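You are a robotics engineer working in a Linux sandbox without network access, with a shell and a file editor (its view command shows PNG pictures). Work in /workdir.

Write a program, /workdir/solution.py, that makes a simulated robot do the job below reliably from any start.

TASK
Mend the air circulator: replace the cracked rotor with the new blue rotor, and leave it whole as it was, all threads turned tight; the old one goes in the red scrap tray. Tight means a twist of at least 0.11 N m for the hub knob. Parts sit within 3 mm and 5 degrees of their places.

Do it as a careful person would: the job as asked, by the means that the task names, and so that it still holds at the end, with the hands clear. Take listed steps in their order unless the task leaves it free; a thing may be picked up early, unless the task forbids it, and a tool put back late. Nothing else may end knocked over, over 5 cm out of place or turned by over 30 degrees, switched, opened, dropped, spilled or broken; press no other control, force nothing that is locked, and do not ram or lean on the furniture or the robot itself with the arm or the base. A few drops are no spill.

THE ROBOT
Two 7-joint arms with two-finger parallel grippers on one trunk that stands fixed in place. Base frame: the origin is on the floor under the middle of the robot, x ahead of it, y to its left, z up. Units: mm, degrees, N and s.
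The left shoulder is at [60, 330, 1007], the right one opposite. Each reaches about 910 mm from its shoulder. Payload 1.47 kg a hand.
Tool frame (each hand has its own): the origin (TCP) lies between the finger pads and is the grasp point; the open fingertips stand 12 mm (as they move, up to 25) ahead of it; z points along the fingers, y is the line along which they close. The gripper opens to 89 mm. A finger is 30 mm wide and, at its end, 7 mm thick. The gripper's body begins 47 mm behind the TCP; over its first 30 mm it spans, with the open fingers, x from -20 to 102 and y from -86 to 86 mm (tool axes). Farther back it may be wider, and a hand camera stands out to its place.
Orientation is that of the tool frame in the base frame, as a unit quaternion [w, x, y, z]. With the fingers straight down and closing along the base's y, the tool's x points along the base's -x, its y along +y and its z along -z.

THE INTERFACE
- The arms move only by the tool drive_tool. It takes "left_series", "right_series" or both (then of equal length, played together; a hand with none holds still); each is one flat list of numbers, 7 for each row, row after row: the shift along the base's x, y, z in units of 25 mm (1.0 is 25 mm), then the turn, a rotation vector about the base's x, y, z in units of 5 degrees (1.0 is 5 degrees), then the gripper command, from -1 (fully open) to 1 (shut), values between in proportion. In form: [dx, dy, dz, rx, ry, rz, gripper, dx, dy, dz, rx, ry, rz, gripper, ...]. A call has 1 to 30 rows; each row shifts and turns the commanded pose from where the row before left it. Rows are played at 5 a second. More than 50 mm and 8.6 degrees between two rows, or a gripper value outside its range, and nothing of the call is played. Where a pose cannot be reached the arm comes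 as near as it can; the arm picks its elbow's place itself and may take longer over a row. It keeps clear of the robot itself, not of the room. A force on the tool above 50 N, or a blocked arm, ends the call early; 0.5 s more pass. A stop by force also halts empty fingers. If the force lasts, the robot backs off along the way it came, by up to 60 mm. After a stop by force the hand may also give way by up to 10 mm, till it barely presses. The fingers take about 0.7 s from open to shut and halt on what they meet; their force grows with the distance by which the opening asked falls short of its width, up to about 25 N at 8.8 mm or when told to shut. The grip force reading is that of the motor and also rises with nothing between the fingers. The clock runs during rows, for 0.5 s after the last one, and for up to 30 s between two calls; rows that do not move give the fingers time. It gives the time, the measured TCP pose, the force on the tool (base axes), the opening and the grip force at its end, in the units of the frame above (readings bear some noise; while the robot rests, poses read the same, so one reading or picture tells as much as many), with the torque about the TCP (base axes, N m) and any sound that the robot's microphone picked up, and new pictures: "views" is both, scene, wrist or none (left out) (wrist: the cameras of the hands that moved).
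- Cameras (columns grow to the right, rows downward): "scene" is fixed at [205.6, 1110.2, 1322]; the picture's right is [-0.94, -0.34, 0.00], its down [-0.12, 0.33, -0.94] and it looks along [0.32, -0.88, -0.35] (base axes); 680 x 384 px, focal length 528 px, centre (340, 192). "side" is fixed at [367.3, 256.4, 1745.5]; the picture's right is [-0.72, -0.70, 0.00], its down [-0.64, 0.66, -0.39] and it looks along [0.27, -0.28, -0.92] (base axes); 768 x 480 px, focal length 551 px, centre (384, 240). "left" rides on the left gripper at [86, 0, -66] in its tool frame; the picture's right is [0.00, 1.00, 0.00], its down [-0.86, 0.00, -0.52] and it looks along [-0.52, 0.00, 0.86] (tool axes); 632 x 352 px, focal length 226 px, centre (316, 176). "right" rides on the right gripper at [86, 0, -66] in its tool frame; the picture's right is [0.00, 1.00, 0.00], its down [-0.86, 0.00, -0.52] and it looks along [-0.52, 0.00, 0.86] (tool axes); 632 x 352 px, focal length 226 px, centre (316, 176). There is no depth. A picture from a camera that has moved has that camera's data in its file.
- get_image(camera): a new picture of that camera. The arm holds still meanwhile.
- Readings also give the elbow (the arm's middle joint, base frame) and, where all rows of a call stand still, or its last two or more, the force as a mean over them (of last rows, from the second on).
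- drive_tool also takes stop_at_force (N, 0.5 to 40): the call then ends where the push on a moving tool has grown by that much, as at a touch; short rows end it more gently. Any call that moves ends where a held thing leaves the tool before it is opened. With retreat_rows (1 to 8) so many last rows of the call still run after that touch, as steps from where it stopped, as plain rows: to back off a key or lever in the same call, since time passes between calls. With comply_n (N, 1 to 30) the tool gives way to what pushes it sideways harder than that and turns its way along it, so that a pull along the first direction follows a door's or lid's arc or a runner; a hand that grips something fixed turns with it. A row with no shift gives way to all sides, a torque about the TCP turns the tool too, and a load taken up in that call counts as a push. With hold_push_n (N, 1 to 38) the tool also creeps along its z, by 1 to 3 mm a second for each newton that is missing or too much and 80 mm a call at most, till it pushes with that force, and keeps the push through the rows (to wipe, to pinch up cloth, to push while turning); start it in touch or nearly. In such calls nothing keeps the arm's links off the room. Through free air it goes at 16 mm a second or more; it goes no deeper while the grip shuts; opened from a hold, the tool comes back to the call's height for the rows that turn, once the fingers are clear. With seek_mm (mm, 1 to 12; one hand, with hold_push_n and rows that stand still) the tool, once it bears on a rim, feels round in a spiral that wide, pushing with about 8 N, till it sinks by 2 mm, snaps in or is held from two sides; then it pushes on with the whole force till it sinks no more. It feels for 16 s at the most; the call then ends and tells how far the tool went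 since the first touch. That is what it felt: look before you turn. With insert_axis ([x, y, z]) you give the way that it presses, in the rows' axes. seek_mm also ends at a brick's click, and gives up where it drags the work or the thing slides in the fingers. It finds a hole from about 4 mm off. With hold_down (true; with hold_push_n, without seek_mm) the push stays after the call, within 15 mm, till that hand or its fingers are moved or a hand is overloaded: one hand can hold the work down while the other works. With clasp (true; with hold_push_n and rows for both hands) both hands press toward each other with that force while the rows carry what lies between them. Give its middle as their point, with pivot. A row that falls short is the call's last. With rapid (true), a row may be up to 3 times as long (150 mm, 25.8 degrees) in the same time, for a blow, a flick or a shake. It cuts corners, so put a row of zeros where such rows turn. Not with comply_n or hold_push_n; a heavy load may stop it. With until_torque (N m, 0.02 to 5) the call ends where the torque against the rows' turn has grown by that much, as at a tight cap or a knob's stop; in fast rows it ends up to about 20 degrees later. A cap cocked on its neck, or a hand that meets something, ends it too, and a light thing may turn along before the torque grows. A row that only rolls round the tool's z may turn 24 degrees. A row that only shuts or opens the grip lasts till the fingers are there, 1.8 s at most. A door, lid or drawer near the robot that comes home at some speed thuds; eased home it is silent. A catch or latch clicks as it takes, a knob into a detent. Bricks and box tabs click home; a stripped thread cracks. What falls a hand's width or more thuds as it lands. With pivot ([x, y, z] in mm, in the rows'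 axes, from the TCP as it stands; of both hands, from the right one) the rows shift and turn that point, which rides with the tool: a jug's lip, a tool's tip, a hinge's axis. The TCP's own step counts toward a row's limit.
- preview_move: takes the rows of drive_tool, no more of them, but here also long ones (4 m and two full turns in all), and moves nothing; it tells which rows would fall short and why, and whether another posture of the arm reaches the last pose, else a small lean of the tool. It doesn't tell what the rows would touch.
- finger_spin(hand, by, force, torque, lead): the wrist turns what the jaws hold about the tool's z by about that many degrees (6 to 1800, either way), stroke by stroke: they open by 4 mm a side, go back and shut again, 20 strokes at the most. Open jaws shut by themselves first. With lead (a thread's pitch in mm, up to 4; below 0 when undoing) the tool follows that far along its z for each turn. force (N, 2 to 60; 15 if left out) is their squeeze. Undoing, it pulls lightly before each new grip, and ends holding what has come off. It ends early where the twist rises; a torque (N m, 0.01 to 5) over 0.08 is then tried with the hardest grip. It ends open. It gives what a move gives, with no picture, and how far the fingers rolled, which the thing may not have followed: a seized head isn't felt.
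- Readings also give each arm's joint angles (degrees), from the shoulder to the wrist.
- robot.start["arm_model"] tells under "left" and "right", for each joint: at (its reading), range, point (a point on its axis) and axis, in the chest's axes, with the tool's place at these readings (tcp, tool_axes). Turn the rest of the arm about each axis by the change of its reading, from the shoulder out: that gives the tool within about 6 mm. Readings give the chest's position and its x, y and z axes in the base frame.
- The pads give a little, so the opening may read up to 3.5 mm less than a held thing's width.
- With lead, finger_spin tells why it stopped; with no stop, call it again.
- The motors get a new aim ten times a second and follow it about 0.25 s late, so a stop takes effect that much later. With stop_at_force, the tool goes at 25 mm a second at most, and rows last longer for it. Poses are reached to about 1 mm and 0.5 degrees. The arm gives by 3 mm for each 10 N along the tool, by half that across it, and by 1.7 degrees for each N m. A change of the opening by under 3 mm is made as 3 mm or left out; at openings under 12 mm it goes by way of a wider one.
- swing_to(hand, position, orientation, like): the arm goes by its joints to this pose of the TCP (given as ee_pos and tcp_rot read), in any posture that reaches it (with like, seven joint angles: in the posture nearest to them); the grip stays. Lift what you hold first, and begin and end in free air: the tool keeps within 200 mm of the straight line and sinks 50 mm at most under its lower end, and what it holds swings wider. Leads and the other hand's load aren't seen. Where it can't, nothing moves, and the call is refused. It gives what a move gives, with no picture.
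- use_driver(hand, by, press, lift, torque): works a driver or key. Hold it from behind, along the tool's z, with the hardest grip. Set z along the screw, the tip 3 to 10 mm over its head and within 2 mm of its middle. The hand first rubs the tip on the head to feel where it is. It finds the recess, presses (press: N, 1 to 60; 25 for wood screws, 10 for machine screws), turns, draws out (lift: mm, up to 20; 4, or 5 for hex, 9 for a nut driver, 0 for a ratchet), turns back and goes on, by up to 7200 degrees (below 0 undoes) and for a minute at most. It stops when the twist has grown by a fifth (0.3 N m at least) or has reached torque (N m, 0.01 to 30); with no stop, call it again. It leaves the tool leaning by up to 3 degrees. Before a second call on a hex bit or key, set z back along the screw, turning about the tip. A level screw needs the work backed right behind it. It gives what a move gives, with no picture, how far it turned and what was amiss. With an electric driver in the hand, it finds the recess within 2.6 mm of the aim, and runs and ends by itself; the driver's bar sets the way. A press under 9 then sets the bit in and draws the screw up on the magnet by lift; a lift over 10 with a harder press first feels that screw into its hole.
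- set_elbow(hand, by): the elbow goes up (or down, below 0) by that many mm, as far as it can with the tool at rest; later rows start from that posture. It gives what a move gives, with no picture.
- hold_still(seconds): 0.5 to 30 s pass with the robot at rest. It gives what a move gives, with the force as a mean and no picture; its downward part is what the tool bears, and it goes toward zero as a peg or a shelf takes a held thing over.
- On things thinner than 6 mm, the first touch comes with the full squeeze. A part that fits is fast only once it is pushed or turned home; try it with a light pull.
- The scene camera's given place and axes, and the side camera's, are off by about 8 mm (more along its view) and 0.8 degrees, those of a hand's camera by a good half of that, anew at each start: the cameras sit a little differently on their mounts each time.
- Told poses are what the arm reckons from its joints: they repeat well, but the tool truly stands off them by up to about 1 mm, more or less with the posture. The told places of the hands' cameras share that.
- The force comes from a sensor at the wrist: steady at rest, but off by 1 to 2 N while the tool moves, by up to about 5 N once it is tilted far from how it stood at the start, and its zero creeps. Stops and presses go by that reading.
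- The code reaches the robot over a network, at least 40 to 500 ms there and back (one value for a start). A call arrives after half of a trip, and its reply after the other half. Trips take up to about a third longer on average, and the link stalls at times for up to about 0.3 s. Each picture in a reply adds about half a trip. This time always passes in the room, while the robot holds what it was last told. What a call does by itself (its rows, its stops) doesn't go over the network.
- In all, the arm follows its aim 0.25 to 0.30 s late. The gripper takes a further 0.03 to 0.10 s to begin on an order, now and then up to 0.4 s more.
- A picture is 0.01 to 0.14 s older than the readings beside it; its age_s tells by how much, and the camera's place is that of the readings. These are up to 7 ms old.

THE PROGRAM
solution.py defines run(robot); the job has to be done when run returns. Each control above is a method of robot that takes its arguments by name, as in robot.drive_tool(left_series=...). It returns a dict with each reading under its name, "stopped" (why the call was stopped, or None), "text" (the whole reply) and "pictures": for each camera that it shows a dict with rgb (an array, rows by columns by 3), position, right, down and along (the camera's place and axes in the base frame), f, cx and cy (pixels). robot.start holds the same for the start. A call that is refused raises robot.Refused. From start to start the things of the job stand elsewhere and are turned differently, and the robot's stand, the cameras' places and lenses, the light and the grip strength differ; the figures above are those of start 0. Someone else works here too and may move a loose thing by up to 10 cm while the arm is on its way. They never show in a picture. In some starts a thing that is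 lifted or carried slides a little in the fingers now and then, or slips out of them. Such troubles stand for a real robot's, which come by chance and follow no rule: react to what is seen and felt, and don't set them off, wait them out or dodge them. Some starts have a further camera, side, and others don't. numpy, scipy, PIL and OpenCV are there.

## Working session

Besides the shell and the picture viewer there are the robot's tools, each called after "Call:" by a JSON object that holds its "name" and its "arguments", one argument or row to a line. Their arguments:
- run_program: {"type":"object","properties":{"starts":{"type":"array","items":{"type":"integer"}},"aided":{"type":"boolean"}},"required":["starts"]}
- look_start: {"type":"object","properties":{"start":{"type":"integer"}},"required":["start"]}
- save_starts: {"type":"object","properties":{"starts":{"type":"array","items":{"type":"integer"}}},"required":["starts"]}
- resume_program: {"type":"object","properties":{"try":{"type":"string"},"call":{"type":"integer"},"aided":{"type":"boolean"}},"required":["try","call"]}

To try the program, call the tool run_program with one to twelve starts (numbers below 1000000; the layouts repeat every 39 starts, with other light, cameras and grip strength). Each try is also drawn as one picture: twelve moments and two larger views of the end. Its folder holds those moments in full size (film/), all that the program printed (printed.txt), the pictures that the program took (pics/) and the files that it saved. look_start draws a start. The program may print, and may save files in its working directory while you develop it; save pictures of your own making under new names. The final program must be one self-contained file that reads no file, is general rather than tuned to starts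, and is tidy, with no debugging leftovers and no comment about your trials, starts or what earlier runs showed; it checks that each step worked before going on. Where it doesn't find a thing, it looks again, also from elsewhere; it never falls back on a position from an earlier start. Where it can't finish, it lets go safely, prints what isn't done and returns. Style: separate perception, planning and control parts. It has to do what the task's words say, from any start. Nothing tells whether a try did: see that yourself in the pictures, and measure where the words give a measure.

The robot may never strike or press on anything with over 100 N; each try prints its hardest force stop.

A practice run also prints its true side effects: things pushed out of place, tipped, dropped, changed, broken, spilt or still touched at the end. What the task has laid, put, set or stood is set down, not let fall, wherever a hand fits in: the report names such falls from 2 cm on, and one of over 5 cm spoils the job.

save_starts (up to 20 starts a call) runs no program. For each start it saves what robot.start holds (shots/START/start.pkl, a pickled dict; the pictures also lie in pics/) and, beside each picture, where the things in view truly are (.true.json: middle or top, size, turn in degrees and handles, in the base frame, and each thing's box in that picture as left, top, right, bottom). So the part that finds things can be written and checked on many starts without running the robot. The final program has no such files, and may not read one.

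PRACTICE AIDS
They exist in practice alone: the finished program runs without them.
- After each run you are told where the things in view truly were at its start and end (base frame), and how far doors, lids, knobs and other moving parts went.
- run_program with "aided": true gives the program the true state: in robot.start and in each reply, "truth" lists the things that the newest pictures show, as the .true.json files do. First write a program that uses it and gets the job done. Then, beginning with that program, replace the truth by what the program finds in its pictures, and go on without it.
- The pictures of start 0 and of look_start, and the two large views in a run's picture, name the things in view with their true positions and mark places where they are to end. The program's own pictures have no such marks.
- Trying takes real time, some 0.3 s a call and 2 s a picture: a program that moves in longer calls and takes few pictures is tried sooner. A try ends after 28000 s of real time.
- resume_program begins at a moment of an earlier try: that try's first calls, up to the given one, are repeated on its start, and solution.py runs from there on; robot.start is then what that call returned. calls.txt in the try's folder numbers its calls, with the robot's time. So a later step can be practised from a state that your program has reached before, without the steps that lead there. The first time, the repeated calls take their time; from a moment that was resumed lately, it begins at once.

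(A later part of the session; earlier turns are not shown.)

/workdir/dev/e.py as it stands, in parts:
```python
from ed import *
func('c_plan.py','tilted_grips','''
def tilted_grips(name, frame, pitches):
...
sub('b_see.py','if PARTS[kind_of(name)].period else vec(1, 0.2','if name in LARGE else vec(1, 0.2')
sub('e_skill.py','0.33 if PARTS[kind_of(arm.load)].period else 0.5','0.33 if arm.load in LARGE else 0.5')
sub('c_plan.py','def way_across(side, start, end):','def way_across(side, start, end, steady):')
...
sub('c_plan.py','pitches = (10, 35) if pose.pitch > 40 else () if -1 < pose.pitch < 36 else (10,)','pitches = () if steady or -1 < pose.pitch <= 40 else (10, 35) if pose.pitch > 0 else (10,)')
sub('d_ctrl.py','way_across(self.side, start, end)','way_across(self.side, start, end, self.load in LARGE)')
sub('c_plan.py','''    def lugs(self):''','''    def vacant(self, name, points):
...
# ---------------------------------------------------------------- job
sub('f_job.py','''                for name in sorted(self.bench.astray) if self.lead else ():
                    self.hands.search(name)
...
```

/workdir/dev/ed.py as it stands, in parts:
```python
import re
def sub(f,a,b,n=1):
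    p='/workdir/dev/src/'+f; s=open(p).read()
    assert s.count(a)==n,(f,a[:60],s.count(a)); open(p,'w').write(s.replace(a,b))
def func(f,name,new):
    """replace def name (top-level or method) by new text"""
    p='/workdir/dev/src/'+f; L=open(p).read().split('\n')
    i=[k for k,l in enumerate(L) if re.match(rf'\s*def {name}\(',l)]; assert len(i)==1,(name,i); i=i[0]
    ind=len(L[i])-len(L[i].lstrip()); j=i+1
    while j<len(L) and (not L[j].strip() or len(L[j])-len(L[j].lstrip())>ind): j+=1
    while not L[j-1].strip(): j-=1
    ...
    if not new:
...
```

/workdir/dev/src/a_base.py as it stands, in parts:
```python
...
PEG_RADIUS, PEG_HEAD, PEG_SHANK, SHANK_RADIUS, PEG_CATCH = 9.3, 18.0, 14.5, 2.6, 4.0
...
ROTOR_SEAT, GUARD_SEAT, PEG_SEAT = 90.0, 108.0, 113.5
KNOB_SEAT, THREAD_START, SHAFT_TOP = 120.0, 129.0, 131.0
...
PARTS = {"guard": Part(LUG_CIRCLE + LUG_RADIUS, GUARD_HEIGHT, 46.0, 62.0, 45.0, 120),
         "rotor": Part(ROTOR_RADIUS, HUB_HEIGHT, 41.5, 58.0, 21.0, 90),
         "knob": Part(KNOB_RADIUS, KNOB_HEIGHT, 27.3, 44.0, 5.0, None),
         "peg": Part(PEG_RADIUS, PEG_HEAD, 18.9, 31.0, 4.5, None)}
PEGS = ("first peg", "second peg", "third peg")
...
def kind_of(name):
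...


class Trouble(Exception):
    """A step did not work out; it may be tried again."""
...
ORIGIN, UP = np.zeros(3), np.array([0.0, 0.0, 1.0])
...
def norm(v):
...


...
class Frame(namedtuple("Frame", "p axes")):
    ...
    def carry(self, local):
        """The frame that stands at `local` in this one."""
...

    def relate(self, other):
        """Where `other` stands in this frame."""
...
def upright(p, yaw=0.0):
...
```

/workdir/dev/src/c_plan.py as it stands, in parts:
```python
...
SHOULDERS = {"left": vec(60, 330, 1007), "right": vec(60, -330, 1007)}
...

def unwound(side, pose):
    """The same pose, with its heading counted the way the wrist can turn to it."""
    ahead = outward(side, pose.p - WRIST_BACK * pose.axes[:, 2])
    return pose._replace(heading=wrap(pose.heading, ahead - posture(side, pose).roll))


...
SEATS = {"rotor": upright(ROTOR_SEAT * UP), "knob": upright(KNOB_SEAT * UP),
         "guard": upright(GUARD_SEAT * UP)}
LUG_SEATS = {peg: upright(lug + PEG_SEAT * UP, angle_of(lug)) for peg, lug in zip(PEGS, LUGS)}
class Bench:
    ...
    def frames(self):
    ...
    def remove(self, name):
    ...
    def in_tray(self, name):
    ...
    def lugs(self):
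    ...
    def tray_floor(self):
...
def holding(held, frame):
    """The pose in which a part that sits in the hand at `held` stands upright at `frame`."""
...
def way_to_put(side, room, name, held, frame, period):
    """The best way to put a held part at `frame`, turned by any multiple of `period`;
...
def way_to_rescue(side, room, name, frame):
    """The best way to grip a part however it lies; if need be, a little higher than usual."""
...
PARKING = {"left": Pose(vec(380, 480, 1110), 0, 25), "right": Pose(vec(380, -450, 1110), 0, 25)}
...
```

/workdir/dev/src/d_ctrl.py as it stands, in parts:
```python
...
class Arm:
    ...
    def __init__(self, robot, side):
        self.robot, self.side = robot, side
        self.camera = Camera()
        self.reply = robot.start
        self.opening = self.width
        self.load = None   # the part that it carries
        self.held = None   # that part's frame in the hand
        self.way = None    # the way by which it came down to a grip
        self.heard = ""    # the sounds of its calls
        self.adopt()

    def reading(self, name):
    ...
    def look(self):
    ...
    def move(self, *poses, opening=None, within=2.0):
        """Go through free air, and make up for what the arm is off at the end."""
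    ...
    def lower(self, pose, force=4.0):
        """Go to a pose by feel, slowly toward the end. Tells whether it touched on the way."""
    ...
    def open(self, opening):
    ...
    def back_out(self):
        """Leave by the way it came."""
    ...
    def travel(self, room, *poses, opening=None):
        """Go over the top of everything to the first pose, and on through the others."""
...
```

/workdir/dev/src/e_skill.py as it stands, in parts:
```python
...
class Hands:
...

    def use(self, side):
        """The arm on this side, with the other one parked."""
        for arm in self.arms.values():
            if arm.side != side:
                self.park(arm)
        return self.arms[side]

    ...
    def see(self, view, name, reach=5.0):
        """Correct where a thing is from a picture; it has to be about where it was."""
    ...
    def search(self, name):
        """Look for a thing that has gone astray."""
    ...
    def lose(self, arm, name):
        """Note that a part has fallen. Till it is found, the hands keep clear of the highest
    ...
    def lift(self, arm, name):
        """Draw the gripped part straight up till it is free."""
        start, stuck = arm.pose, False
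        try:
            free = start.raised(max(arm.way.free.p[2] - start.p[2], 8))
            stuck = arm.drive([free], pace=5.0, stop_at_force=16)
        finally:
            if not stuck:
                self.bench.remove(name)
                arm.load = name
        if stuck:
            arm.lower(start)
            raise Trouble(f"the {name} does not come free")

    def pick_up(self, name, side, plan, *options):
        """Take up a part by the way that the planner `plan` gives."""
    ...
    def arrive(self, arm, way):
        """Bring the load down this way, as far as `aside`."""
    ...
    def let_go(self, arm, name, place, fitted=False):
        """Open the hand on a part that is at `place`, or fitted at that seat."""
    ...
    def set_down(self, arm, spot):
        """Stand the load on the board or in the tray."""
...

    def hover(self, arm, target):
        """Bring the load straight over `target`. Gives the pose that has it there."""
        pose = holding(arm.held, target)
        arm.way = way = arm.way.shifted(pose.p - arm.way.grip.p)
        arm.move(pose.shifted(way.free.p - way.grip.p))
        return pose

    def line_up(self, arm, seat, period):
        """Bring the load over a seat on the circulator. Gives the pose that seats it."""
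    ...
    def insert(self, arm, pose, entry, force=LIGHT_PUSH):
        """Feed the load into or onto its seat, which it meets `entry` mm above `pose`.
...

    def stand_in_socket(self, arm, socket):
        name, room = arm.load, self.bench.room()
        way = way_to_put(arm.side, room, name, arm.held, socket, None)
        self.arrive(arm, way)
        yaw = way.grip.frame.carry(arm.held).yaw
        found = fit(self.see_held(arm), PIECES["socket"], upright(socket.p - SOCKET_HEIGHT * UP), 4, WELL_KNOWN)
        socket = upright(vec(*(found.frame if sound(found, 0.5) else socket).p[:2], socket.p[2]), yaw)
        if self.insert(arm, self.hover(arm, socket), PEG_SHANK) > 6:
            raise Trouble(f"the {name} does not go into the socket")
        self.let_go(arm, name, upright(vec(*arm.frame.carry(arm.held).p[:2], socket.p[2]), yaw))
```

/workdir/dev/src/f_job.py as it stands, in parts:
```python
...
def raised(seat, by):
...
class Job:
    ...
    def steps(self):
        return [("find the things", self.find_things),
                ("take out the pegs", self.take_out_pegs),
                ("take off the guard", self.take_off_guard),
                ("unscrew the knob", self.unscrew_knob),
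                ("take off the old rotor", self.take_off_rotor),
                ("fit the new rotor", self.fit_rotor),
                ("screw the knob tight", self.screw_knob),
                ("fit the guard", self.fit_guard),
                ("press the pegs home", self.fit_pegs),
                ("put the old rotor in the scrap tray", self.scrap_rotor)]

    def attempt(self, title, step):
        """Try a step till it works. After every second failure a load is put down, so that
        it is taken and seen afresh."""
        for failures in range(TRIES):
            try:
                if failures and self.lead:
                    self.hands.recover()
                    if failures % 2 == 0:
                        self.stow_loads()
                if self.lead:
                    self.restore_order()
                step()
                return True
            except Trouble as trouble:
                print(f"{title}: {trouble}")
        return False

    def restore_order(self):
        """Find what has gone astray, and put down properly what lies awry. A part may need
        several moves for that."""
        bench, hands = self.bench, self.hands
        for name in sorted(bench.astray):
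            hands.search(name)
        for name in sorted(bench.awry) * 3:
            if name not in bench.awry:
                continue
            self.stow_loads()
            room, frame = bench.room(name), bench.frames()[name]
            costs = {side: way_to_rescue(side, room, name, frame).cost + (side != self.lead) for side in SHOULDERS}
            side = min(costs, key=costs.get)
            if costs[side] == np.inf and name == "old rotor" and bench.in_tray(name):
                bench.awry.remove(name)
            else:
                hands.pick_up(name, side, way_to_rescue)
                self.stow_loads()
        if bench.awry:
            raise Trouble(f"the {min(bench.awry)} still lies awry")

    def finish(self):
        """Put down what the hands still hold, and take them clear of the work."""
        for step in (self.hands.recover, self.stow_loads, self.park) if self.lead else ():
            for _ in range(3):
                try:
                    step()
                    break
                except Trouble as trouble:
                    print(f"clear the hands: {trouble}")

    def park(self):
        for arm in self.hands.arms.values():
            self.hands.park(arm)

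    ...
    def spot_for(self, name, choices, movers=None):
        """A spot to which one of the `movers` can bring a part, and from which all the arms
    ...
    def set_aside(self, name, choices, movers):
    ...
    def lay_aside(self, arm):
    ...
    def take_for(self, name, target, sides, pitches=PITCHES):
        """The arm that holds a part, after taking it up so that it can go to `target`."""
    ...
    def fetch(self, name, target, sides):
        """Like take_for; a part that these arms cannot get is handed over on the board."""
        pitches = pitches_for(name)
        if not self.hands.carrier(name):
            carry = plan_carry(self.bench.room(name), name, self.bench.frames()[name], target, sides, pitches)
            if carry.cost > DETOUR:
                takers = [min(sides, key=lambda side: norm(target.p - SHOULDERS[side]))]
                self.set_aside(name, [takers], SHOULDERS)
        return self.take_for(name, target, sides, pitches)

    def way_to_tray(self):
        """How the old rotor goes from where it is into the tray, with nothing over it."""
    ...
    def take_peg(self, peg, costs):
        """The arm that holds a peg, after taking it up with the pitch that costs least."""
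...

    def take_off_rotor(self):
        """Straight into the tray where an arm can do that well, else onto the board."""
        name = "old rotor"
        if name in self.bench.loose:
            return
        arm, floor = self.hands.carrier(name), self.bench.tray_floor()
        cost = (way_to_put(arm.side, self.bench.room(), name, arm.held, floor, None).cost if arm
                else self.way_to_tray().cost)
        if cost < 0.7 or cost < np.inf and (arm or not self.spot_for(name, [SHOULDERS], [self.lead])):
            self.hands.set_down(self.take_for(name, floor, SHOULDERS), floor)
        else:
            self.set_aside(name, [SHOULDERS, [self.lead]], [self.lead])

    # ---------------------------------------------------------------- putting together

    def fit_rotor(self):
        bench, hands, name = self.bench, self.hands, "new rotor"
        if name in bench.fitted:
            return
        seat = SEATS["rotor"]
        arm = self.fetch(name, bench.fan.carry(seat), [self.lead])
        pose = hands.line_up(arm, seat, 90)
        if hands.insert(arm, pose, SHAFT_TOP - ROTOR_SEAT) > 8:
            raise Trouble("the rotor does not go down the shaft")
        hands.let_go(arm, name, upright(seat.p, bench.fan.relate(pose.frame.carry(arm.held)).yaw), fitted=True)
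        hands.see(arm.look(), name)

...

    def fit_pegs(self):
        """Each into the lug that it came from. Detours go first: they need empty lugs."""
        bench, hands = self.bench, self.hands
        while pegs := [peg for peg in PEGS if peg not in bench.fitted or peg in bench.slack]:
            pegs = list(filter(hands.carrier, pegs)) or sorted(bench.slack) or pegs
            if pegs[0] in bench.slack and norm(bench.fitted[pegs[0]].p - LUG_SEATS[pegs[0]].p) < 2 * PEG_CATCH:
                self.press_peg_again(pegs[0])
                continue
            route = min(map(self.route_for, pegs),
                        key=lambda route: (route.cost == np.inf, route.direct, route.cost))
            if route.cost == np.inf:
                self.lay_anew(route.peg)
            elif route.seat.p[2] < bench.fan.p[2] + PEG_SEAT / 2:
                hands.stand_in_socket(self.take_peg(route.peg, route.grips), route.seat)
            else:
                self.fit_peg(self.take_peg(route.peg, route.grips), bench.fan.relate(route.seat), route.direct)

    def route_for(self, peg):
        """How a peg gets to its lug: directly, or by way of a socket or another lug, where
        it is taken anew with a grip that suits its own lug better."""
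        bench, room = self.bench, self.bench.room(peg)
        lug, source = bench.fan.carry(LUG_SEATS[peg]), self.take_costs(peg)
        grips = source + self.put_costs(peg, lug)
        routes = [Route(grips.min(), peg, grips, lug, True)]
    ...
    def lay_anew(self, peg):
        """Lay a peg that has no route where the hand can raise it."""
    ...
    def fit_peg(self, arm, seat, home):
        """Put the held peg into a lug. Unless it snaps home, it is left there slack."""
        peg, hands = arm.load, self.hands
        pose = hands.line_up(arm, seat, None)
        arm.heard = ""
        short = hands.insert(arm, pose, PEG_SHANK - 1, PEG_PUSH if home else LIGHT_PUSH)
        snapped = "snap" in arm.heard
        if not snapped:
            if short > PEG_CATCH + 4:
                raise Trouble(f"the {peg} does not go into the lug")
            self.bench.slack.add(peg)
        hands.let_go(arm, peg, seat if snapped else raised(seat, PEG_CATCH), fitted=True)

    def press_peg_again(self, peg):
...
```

View /workdir/runs/031_start47/film.png

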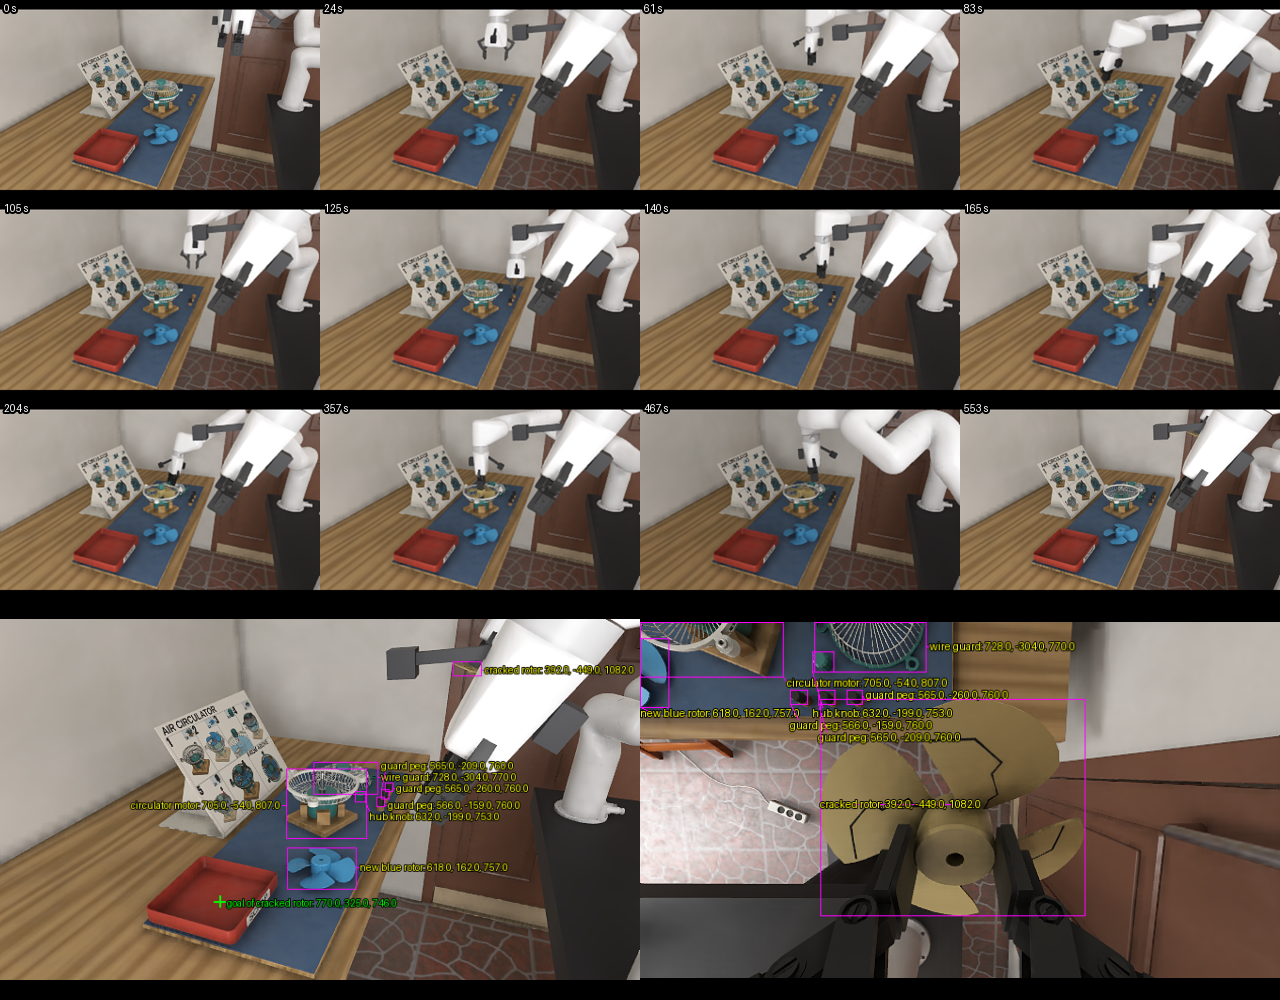

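```bash
cd /workdir/runs; for s in 68 62; do echo == $s; grep -n -B22 -A22 '!!!!!' 031_start$s/log.txt | cut -c1-220 | grep -v 'move<travel<views'; done
```

```text
== 68
33-  55.8 CAL [0.07, -5.03, -2.5, -0.29, -0.03, 0.06] [[666.6, -207.7, 742.7], [551.9, -299.9, 742.7]] [0.74, 0.7, 0.63, 0.65, 0.63, 0.51, 0.5, 0.59, 0.37, 0.85, 0.73, 0.56, 0.94, 0.98]
34-  55.8 ===== take out the pegs
35-  72.6 r drive<move<travel<grasp  [571.0, -274.9, 933.0] [221.0, -42.0] F [-1.0, 2.0, 0.0] w 31.2 
36-  73.8 r drive<move<travel<grasp  [572.3, -274.3, 935.6] [221.0, -42.0] F [-1.0, 2.0, -0.0] w 31.2 
37-  76.1 r drive<grasp<pick_up<take {'stop_at_force': 8} [572.2, -274.5, 904.0] [221.0, -42.0] F [-1.0, 2.0, 0.0] w 31.2 
38-  76.1 LOOK 8 grasp<pick_up<take
39-  76.1    fit fan see<grasp 0.42/154 moved [-1.8, -1.8, 0.5] 0.7 err [-0.4, -2.3, 1.2] yaw 0.4 tilt 0.0/0
40-  77.6 r drive<move<grasp<pick_up  [571.6, -276.8, 904.2] [221.0, -42.0] F [-1.0, 2.0, 0.0] w 31.2 
41-  79.4 r drive<grasp<pick_up<take {'stop_at_force': 5} [571.1, -277.2, 884.6] [221.0, -42.0] F [-1.0, 2.0, 0.0] w 31.2 
42-  80.6 r drive<shut<grasp<pick_up  [570.4, -276.0, 884.2] [221.0, -42.0] F [-3.0, 3.0, 1.0] w 19.2 
43-  82.2 r drive<lift<pick_up<take {'stop_at_force': 16} [571.7, -277.7, 904.6] [221.0, -42.0] F [-0.0, 2.0, -0.0] w 19.2 ['heard: pop']
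44-  83.9 r drive<back_out<travel<arrive  [571.7, -279.1, 966.2] [221.0, -42.0] F [-1.0, 2.0, 0.0] w 19.2 
45-  90.6 r drive<move<travel<arrive  [534.1, -243.8, 967.6] [81.0, -42.0] F [1.0, -1.0, -1.0] w 18.9 
46-  94.3 r drive<move<travel<arrive  [522.0, -233.1, 852.1] [149.0, -42.0] F [0.0, 0.0, -0.0] w 18.9 
47-  95.5 r drive<move<travel<arrive  [520.6, -231.4, 852.3] [150.0, -42.0] F [0.0, 0.0, 0.0] w 18.9 
48-  95.5 LOOK 9 see_held<stand_in_socket<take_out_pegs
49-  95.5    fit peg fit_held<see_held 0.41/20 moved [0.9, -0.5, 1.7] 0.3 err [-0.5, 0.2, 2.1] tilt 0.3/1
50-  95.5    fit socket stand_in_socket<take_out_pegs 1.00/43 moved [0.2, -0.3, -0.2] 0.0 
51-  97.2 r drive<move<hover<stand_in_socket  [542.8, -244.5, 807.1] [150.0, -42.0] F [0.0, 0.0, 0.0] w 18.9 
52-  98.4 r drive<move<insert<stand_in_socket  [542.9, -244.3, 806.4] [150.0, -42.0] F [0.0, 0.0, -0.0] w 18.9 
53- 100.1 r drive<insert<stand_in_socket<take_out_pegs {'stop_at_force': 4} [542.6, -244.2, 800.5] [150.0, -42.0] F [0.0, 1.0, 0.0] w 18.9 ['stopped in row 6 (right hand): TOUCH']
54- 112.7 r drive<press<insert<stand_in_socket {'hold_push_n': 8.0, 'seek_mm': 4} [538.6, -233.9, 798.9] [147.0, -42.0] F [-1.0, -2.0, 5.0] w 18.9 ['the right tool went since the first touch: [-4.1, 10.0, -0.8]']
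55: 112.7 !!!!! the third peg does not go into the socket
56- 115.4 r drive<back_out<recover<attempt  [519.6, -231.1, 965.4] [147.0, -42.0] F [0.0, 0.0, -0.0] w 18.9 
57- 122.7 r drive<move<travel<arrive  [556.7, -359.2, 867.5] [-60.0, -42.0] F [-1.0, 0.0, -0.0] w 18.9 
58- 123.9 r drive<move<travel<arrive  [556.3, -358.3, 834.8] [-60.0, -42.0] F [-1.0, 0.0, -1.0] w 18.9 
59- 125.1 r drive<move<travel<arrive  [557.4, -360.6, 837.9] [-60.0, -42.0] F [-1.0, 1.0, -1.0] w 18.9 
60- 125.1 LOOK 10 see_held<stand_in_socket<take_out_pegs
61- 125.1    fit peg fit_held<see_held 0.31/15 moved [-0.5, 1.4, 2.1] 0.2 err [0.9, -1.1, 2.1] tilt 0.4/2
62- 125.1    fit socket stand_in_socket<take_out_pegs 0.94/48 moved [-0.5, 0.6, -1.1] 0.0 
63- 126.7 r drive<move<hover<stand_in_socket  [556.8, -359.6, 807.4] [-60.0, -42.0] F [-1.0, 0.0, -1.0] w 18.9 
64- 128.0 r drive<move<insert<stand_in_socket  [557.1, -359.6, 805.4] [-60.0, -42.0] F [-1.0, 0.0, -1.0] w 18.9 
65- 130.0 r drive<insert<stand_in_socket<take_out_pegs {'stop_at_force': 4} [557.1, -360.6, 797.1] [-60.0, -42.0] F [-1.0, 0.0, -1.0] w 18.9 ['stopped in row 7 (right hand): TOUCH']
66- 132.8 r drive<press<insert<stand_in_socket {'hold_push_n': 8.0, 'seek_mm': 4} [557.6, -360.9, 785.6] [-60.0, -43.0] F [-1.0, 0.0, 1.0] w 18.9 ['the right tool went since the first touch: [0.2, 0.1, -10.6]', 'stopped 
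67- 134.0 r drive<open<let_go<stand_in_socket  [557.6, -360.9, 785.6] [-60.0, -43.0] F [-1.0, 1.0, -0.0] w 30.9 
68- 135.2 r drive<move<let_go<stand_in_socket  [558.0, -361.1, 811.5] [-60.0, -42.0] F [-1.0, 1.0, -1.0] w 30.9 
69- 140.7 r drive<back_out<travel<grasp  [556.6, -359.4, 966.9] [-60.0, -42.0] F [-1.0, 1.0, -0.0] w 30.9 
70- 148.3 r drive<move<travel<grasp  [653.4, -96.9, 937.2] [101.0, -30.0] F [0.0, -1.0, -0.0] w 30.9 
71- 149.3 r drive<move<travel<grasp  [653.4, -97.0, 937.2] [101.0, -30.0] F [1.0, -1.0, -0.0] w 30.9 
72- 151.6 r drive<grasp<pick_up<take {'stop_at_force': 8} [653.7, -97.2, 905.8] [101.0, -30.0] F [0.0, -1.0, -0.0] w 30.9 
73- 151.6 LOOK 11 grasp<pick_up<take
74- 151.6    fit fan see<grasp 0.63/188 moved [1.6, 2.2, 0.2] 0.7 err [1.1, -0.2, 0.9] yaw -0.2 tilt 0.0/0
75- 153.0 r drive<move<grasp<pick_up  [656.5, -95.5, 905.5] [101.0, -30.0] F [1.0, -1.0, -0.0] w 30.9 
76- 154.9 r drive<grasp<pick_up<take {'stop_at_force': 5} [656.2, -95.0, 885.1] [101.0, -30.0] F [0.0, -1.0, -0.0] w 30.9 
77- 156.1 r drive<shut<grasp<pick_up  [655.8, -95.0, 885.2] [101.0, -30.0] F [-1.0, -1.0, 0.0] w 18.9 
== 62
217- 535.7 r drive<insert<start_knob<screw_knob {'stop_at_force': 4} [467.6, -152.2, 898.9] [30.0, 0.0] F [1.0, -1.0, 1.0] w 26.9 ['stopped in row 6 (right hand): TOUCH']
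218- 539.6 r drive<press<start_knob<screw_knob {'hold_push_n': 4, 'comply_n': 2} [467.1, -153.5, 898.8] [-79.0, 0.0] F [1.0, -1.0, 4.0] w 26.9 
219- 541.2 r drive<tug<start_knob<screw_knob {'stop_at_force': 3} [467.1, -153.5, 898.8] [-79.0, 0.0] F [1.0, -1.0, 1.0] w 26.9 ['stopped in row 5 (right hand): TOUCH']
220- 602.8 r spin<spin_knob<screw_knob<st {'by': 1800, 'force': 25, 'lead': 1.5, 'torque': 0.24} [467.2, -152.5, 895.7] [231.0, -1.0] F [0.0, -1.0, 1.0] w 41.2 ['fingers rolled: 950.0', 'strokes: 6']
221- 664.8 r spin<spin_knob<screw_knob<st {'by': 1800, 'force': 25, 'lead': 1.5, 'torque': 0.24} [466.2, -153.1, 892.6] [230.0, -0.0] F [-0.0, -1.0, 0.0] w 41.2 ['fingers rolled: 900.0', 'strokes: 6']
222- 706.1 r spin<spin_knob<screw_knob<st {'by': 1800, 'force': 25, 'lead': 1.5, 'torque': 0.24} [467.3, -152.4, 891.2] [23.0, 1.0] F [0.0, -1.0, 0.0] w 41.7 ['fingers rolled: 183.0', 'strokes: 5', 'stopped: the twist at
223- 707.2 r drive<open<screw_knob<st  [467.3, -152.4, 891.2] [23.0, 1.0] F [0.0, -1.0, 0.0] w 44.8 
224- 707.2 ===== fit the guard
225- 708.7 r drive<back_out<travel<lookouts  [467.2, -151.9, 955.4] [24.0, 1.0] F [-0.0, -1.0, 0.0] w 44.8 
226- 710.7 r drive<move<travel<lookouts  [414.2, -175.2, 981.3] [24.0, 28.0] F [2.0, -1.0, 2.0] w 88.8 
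227- 710.7 LOOK 33 lookouts<fit_guard<st
228- 710.7    fit motor see<fit_guard 0.81/241 moved [-0.0, -0.2, -0.3] 0.4 err [0.1, 0.6, 0.0] yaw -0.7 tilt 0.0/0
229- 715.1 r drive<move<travel<grasp  [485.1, -394.6, 858.3] [19.0, 0.0] F [-0.0, -1.0, 1.0] w 61.9 
230- 717.1 r drive<grasp<pick_up<take {'stop_at_force': 8} [485.1, -394.8, 828.2] [19.0, -0.0] F [-0.0, -1.0, 1.0] w 61.9 
231- 717.1 LOOK 34 grasp<pick_up<take
232- 717.1    fit guard fit_near<see 0.06/22 moved [-7.2, 6.7, -0.2] 2.9 err [-52.3, -34.6, 0.2] yaw 3.8 tilt 0.0/0
233- 717.1    fit guard fit_near<see 0.01/4 moved [11.6, -1.9, 0.1] 10.4 err [-27.8, -45.5, 0.4] yaw -9.5 tilt 0.0/0
234- 717.1    fit guard fit_near<see 0.04/16 moved [-6.0, 6.8, -0.0] 0.7 err [-47.5, -27.9, 0.3] yaw 1.6 tilt 0.0/0
235- 717.1    fit guard fit_near<see 0.07/27 moved [-6.2, 4.1, -0.1] 0.8 err [-55.6, -30.7, 0.3] yaw 1.7 tilt 0.0/0
236- 717.1    fit guard fit_near<see 0.05/21 moved [-5.6, 6.4, 0.2] 1.3 err [-58.9, -35.1, 0.5] yaw 2.1 tilt 0.0/0
237- 717.1    fit guard fit_near<see 0.02/9 moved [6.5, 10.6, -0.1] 4.4 err [-43.8, -38.9, 0.2] yaw -3.6 tilt 0.0/0
238- 717.1    fit guard fit_near<see 0.01/5 moved [8.7, 5.5, 0.0] 1.4 err [-32.6, -43.0, 0.3] yaw 2.2 tilt 0.0/0
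239: 717.1 !!!!! the guard is not where it was
240- 720.2 r drive<back_out<recover<attempt  [485.2, -394.7, 970.3] [19.0, 0.0] F [-0.0, -1.0, 1.0] w 61.9 
241- 722.5 r drive<move<travel<lookouts  [422.9, -385.0, 1002.5] [-9.0, 28.0] F [1.0, -0.0, 2.0] w 88.8 
242- 722.5 LOOK 35 lookouts<scan_board<search
243- 722.5    fit guard fit_any<find_loose 0.67/168 moved [0.8, -1.0, -0.1] 0.5 err [-0.6, 0.7, 0.2] yaw 0.4 tilt 0.0/0
244- 726.3 r drive<move<travel<lookouts  [414.7, -174.2, 981.2] [24.0, 28.0] F [2.0, -1.0, 1.0] w 88.8 
245- 726.3 LOOK 36 lookouts<fit_guard<st
246- 726.3    fit motor see<fit_guard 0.84/249 moved [-0.3, -0.1, -0.3] 0.3 err [-0.1, 0.5, 0.1] yaw -0.4 tilt 0.0/0
247- 733.1 r drive<move<travel<grasp  [525.9, -375.9, 873.5] [259.0, -0.0] F [0.0, -1.0, 1.0] w 61.9 
248- 736.0 r drive<grasp<pick_up<take {'stop_at_force': 8} [531.0, -352.0, 828.0] [259.0, 0.0] F [0.0, -1.0, 1.0] w 61.9 
249- 736.0 LOOK 37 grasp<pick_up<take
250- 736.0    fit guard fit_near<see 0.65/262 moved [0.5, -0.2, -0.2] 0.1 err [-0.0, 0.5, 0.1] yaw 0.3 tilt 0.0/0
251- 737.7 r drive<move<grasp<pick_up  [532.1, -351.8, 828.2] [259.0, -0.0] F [-0.0, -1.0, 1.0] w 61.9 
252- 739.5 r drive<grasp<pick_up<take {'stop_at_force': 5} [531.5, -351.9, 810.6] [259.0, 0.0] F [0.0, -1.0, 1.0] w 61.9 
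253- 741.0 r drive<shut<grasp<pick_up  [532.2, -352.6, 810.4] [259.0, 0.0] F [0.0, -1.0, 2.0] w 45.6 
254- 742.5 r drive<lift<pick_up<take {'stop_at_force': 16} [531.7, -352.1, 828.6] [259.0, 0.0] F [0.0, -1.0, -1.0] w 45.6 
255- 744.9 r drive<back_out<travel<arrive  [526.1, -376.0, 970.4] [259.0, 0.0] F [1.0, -0.0, -1.0] w 45.6 
256- 748.0 r drive<move<travel<arrive  [465.7, -151.9, 989.7] [259.0, -0.0] F [0.0, -1.0, -1.0] w 45.6 
257- 748.0 LOOK 38 see_held<line_up<fit_guard
258- 748.0    fit guard fit_held<see_held 0.59/230 moved [0.4, 0.8, -0.1] 0.0 err [-0.3, 0.4, -0.6] yaw -0.3 tilt 0.4/0
259- 748.0    fit guard fit_held<see_held 0.60/233 moved [0.0, -0.0, -0.0] 0.1 err [-0.2, 0.4, -0.6] yaw -0.3 tilt 0.3/0
260- 749.8 r drive<move<hover<line_up  [466.2, -152.0, 959.7] [259.0, -0.0] F [0.0, -1.0, -0.0] w 45.6 
261- 751.2 r drive<move<insert<fit_guard  [465.7, -152.5, 928.5] [259.0, -0.0] F [0.0, -1.0, -1.0] w 45.6 
```

```bash
cd /workdir/dev; export OMP_NUM_THREADS=1 OPENBLAS_NUM_THREADS=1; python - <<'E'
from ed import *
func('f_job.py','restore_order','''
    def restore_order(self):
        """Find what has gone astray, and put down properly what lies awry. A part may need
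        several moves for that."""
        for name in sorted(self.bench.astray):
            self.hands.search(name)
        for name in sorted(self.bench.awry) * 3:
            if name in self.bench.awry:
                self.rescue(name)
        if self.bench.awry:
            raise Trouble(f"the {min(self.bench.awry)} still lies awry")

    def rescue(self, name):
        """Take up a part that lies awry, best with the arm that needs it next, and stow it."""
        self.stow_loads()
        bench = self.bench
        room, frame = bench.room(name), bench.frames()[name]
        next_user = nearest_side(SHOULDERS, bench.tray_floor().p) if name == "old rotor" else self.lead
        costs = {side: way_to_rescue(side, room, name, frame).cost + 2 * (side != next_user) for side in SHOULDERS}
        side = min(costs, key=costs.get)
        if costs[side] == np.inf and name == "old rotor" and bench.in_tray(name):
            bench.awry.remove(name)
        else:
            self.stow(self.hands.pick_up(name, side, way_to_rescue))
''')
func('f_job.py','finish','''
    def finish(self):
        """Put down what the hands still hold, and take them clear of the work."""
        hands = self.hands
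        for step in (hands.recover, self.stow_loads, hands.put_back, hands.park) if self.lead else ():
            for _ in range(3):
                try:
                    step()
                    break
                except Trouble as trouble:
                    print(f"clear the hands: {trouble}")
                    hands.note_losses()
''')
func('f_job.py','park','')
func('f_job.py','stow_loads','''
    def stow(self, arm):
        """Stand the load on the board, or lay it there if it cannot stand. The old rotor goes
        into the tray if it can, and back onto the shaft if there is no room for it."""
        bench, name = self.bench, arm.load
        if name in PEGS or not -40 < holding(arm.held, upright(ORIGIN)).pitch < 60:
            self.lay_aside(arm)
        elif name != "old rotor":
            self.set_aside(name, [[self.lead], [arm.side]], [arm.side])
        elif way_to_put(arm.side, bench.room(), name, arm.held, bench.tray_floor(), None).grip:
            self.hands.set_down(arm, bench.tray_floor())
        elif bench.fitted or self.spot_for(name, [[arm.side]]):
            self.set_aside(name, [SHOULDERS, [arm.side]], [arm.side])
        else:
            self.hands.put_on_shaft(arm)

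    def stow_loads(self):
        for arm in self.hands.arms.values():
            if arm.load:
                self.stow(arm)
''')
func('f_job.py','take_off_rotor','''
    def take_off_rotor(self):
        """Straight into the tray where an arm can do that well, else onto the board."""
        name, floor = "old rotor", self.bench.tray_floor()
        self.stow_loads()
        if name in self.bench.loose:
            return
        cost = self.way_to_tray().cost
        if cost < 0.7 or cost < np.inf and not self.spot_for(name, [SHOULDERS], [self.lead]):
            self.hands.set_down(self.take_for(name, floor, SHOULDERS), floor)
        else:
            self.set_aside(name, [SHOULDERS, [self.lead]], [self.lead])
''')
func('f_job.py','fit_rotor','''
    def fit_rotor(self):
        if "new rotor" not in self.bench.fitted:
            self.hands.put_on_shaft(self.fetch("new rotor", self.bench.fan.carry(SEATS["rotor"]), [self.lead]))
''')
sub('f_job.py','''                takers = [min(sides, key=lambda side: norm(target.p - SHOULDERS[side]))]
                self.set_aside(name, [takers], SHOULDERS)
''','''                self.set_aside(name, [[nearest_side(sides, target.p)]], SHOULDERS)
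''')
sub('c_plan.py','''def unwound(side, pose):''','''def nearest_side(sides, point):
    return min(sides, key=lambda side: norm(point - SHOULDERS[side]))


def unwound(side, pose):''')
sub('e_skill.py','''    def stand_in_socket(self, arm, socket):''','''    def put_on_shaft(self, arm):
        name, seat = arm.load, SEATS["rotor"]
        pose = self.line_up(arm, seat, 90)
        if self.insert(arm, pose, SHAFT_TOP - ROTOR_SEAT) > 8:
            raise Trouble(f"the {name} does not go down the shaft")
        yaw = self.bench.fan.relate(pose.frame.carry(arm.held)).yaw
        self.let_go(arm, name, upright(seat.p, yaw), fitted=True)
        self.see(arm.look(), name)

    def stand_in_socket(self, arm, socket):''')
sub('e_skill.py','''    def hover(self, arm, target):''','''    def put_back(self):
        """Leave each load where it was taken from."""
        for arm in self.arms.values():
            if arm.load:
                self.arrive(arm, arm.source)
                arm.move(arm.source.free)
                arm.lower(arm.source.grip, 3.0)
                self.let_go(arm, arm.load, arm.frame.carry(arm.held))

    def hover(self, arm, target):''')
sub('e_skill.py','''                arm.load = name
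        if stuck:''','''                arm.load, arm.source = name, arm.way
        if stuck:''')
sub('d_ctrl.py','''        self.load = None   # the part that it carries
        self.held = None   # that part's frame in the hand
        self.way = None    # the way by which it came down to a grip
        self.heard = ""    # the sounds of its calls
''','''        self.load = None     # the part that it carries
        self.held = None     # that part's frame in the hand
        self.source = None   # the way by which it took that part
        self.way = None      # the way by which it has come down
        self.heard = ""      # the sounds of its calls
''')
func('e_skill.py','use','''
    def use(self, side):
        """The arm on this side, with the other one parked."""
        self.park(but=side)
        return self.arms[side]
''')
func('e_skill.py','park','''
    def park(self, but=None):
        for side, arm in self.arms.items():
            if side != but and norm(arm.pose.p - PARKING[side].p) > 20:
                arm.travel(self.bench.room(), PARKING[side])
''')
func('e_skill.py','recover','''
    def note_losses(self):
        for arm in self.arms.values():
            if arm.load and arm.width < PARTS[kind_of(arm.load)].width / 2:
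                self.lose(arm, arm.load)

    def recover(self):
        """After a trouble: note what a hand has lost, and take the hands out of the work."""
        self.note_losses()
        for arm in self.arms.values():
            if not arm.load and arm.opening == 0:
                arm.open(max(arm.width + 12, 30))
            arm.back_out()
''')
E
grep -n "def raised" -A3 src/f_job.py; grep -n "raised(seat" src/f_job.py
```

```text
12:def raised(seat, by):
13-    return seat._replace(p=seat.p + by * UP)
14-
15-
12:def raised(seat, by):
367:        hands.let_go(arm, peg, seat if snapped else raised(seat, PEG_CATCH), fitted=True)
```

```bash
cd /workdir/dev; export OMP_NUM_THREADS=1 OPENBLAS_NUM_THREADS=1; python - <<'E'
from ed import *
func('f_job.py','fit_pegs','''
    def fit_pegs(self):
        """Each into the lug that it came from. Detours go first: they need empty lugs."""
        bench, hands = self.bench, self.hands
        for _ in range(4 * len(PEGS)):
            self.restore_order()
            pegs = [peg for peg in PEGS if peg not in bench.fitted or peg in bench.slack]
            if not pegs:
                return
            pegs = list(filter(hands.carrier, pegs)) or sorted(bench.slack) or pegs
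            if pegs[0] in bench.slack and norm(bench.fitted[pegs[0]].p - LUG_SEATS[pegs[0]].p) < 2 * PEG_CATCH:
                self.press_peg_again(pegs[0])
                continue
            route = min(map(self.route_for, pegs),
                        key=lambda route: (route.cost == np.inf, route.direct, route.cost))
            if route.cost == np.inf:
                self.lay_anew(route.peg)
            elif route.seat.p[2] < bench.fan.p[2] + PEG_SEAT / 2:
                hands.stand_in_socket(self.take_peg(route.peg, route.grips), route.seat)
            else:
                self.fit_peg(self.take_peg(route.peg, route.grips), bench.fan.relate(route.seat), route.direct)
        raise Trouble("the pegs do not get to their lugs")
''')
func('f_job.py','raised','')
sub('f_job.py','''        hands.let_go(arm, peg, seat if snapped else raised(seat, PEG_CATCH), fitted=True)
''','''        hands.let_go(arm, peg, seat, fitted=True)
''')
sub('f_job.py','''            self.bench.slack.add(peg)
''','''            self.bench.slack.add(peg)
            seat = seat.carry(upright(PEG_CATCH * UP))
''')
E
sed -n 1,16p src/f_job.py; timeout 500 python mock.py '[0,7,8,13,20,24]' | cut -c1-400; cd ..; sh dev/build.sh dev/dbg.py dev/inj.py
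```

```text
# ======================================================================================
# The job
# ======================================================================================

TRIES = 8
TIGHT = 0.24     # N m for the hub knob: about twice the least that counts as tight
PEG_PUSH = 20.0  # N that snap a peg home


class Job:
    """The steps of the repair. Each goes on from wherever a trouble has left things."""

    def __init__(self, robot):
        self.hands = Hands(robot)
0 fir:r20/0.0 >S0.1 sec:r-10/0.1 >S0.0 thi:r-10/0.0 >S0.0 gua:r0/0.1 >[-14,-335]0.1 kno:r0/0.0 >[0,63]0.2 old:r0/0.0 >[-115,,16]0.0 new:r0/0.0 >F0.0 kno:r0/0.2 >F0.0 gua:r0/0.1 >F0.1 thi:r-10/0.0 >F0.0 sec:r-10/0.0 >F0.1 fir:r20/0.1 >F0.0 old:l8/0.1 >[69,335]0.0 23s
7 sec:r-42/0.0 >S0.6 fir:r-42/0.0 >S0.4 thi:r-17/0.3 >BED0.8 gua:r0/0.0 >[71,76]0.0 kno:r0/0.0 >[115,-79]0.1 old:l0/0.0 >[73,334]0.2 new:r0/0.4 >F0.0 kno:r0/0.1 >F0.0 gua:r0/0.0 >F0.0 thi:r60/0.6 >F0.0 thi:r-10/0.0 >F0.3 fir:r-42/0.4 >F0.0 sec:r-42/0.6 >F0.0 24s
8 fir:r20/1.6 >S0.1 sec:r20/1.0 >S0.1 thi:r0/0.0 >S0.0 gua:r14/0.0 >[,13,-290]0.1 kno:r0/1.0 >[-69,-190]0.1 old:l14/0.4 >[69,335]0.0 new:r14/0.4 >F0.0 kno:r0/0.1 >F1.1 gua:r14/0.1 >F0.0 thi:r0/0.0 >F0.0 sec:r20/0.1 >F1.0 fir:r20/0.1 >F1.6 31s
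13 thi:r-42/0.1 >S0.4 sec:r-42/0.1 >S0.3 fir:r0/0.2 >BED0.6 gua:r8/0.1 >[,70,-365]0.4 kno:r0/0.0 >[46,-63]0.1 old:r0/0.0 >[-69,,0]0.0 new:r8/0.0 >F0.1 kno:r0/0.1 >F0.0 gua:r8/0.4 >F0.1 fir:r60/0.4 >F0.1 fir:r0/0.1 >F0.2 sec:r-42/0.3 >F0.1 thi:r-42/0.4 >F0.1 old:l0/0.0 >[71,334]0.1 30s
20 thi:r-36/0.1 >S0.5 fir:r0/0.0 >S0.9 sec:r-30/0.1 >S0.1 gua:r0/0.1 >[71,46]0.0 kno:r0/0.0 >[115,-317]0.0 old:l8/0.1 >[70,336]0.1 new:r0/0.0 >F0.0 kno:r0/0.0 >F0.0 gua:r0/0.0 >F0.1 sec:r-30/0.1 >F0.1 fir:r0/0.9 >F0.0 thi:r-36/0.5 >F0.1 18s
24 thi:r-17/0.2 >S0.2 sec:r0/0.1 >S0.2 fir:r-10/0.1 >BED0.4 gua:r0/0.0 >[,14,-335]0.0 kno:r0/0.0 >[-115,,48]0.0 old:l8/0.1 >[72,335]0.0 new:r14/0.2 >F0.1 kno:r0/0.0 >F0.0 gua:r0/0.0 >F0.0 sec:r0/0.2 >F0.1 fir:r60/0.2 >S0.0 fir:r0/0.2 >F0.1 thi:r-17/0.2 >F0.2 30s
```

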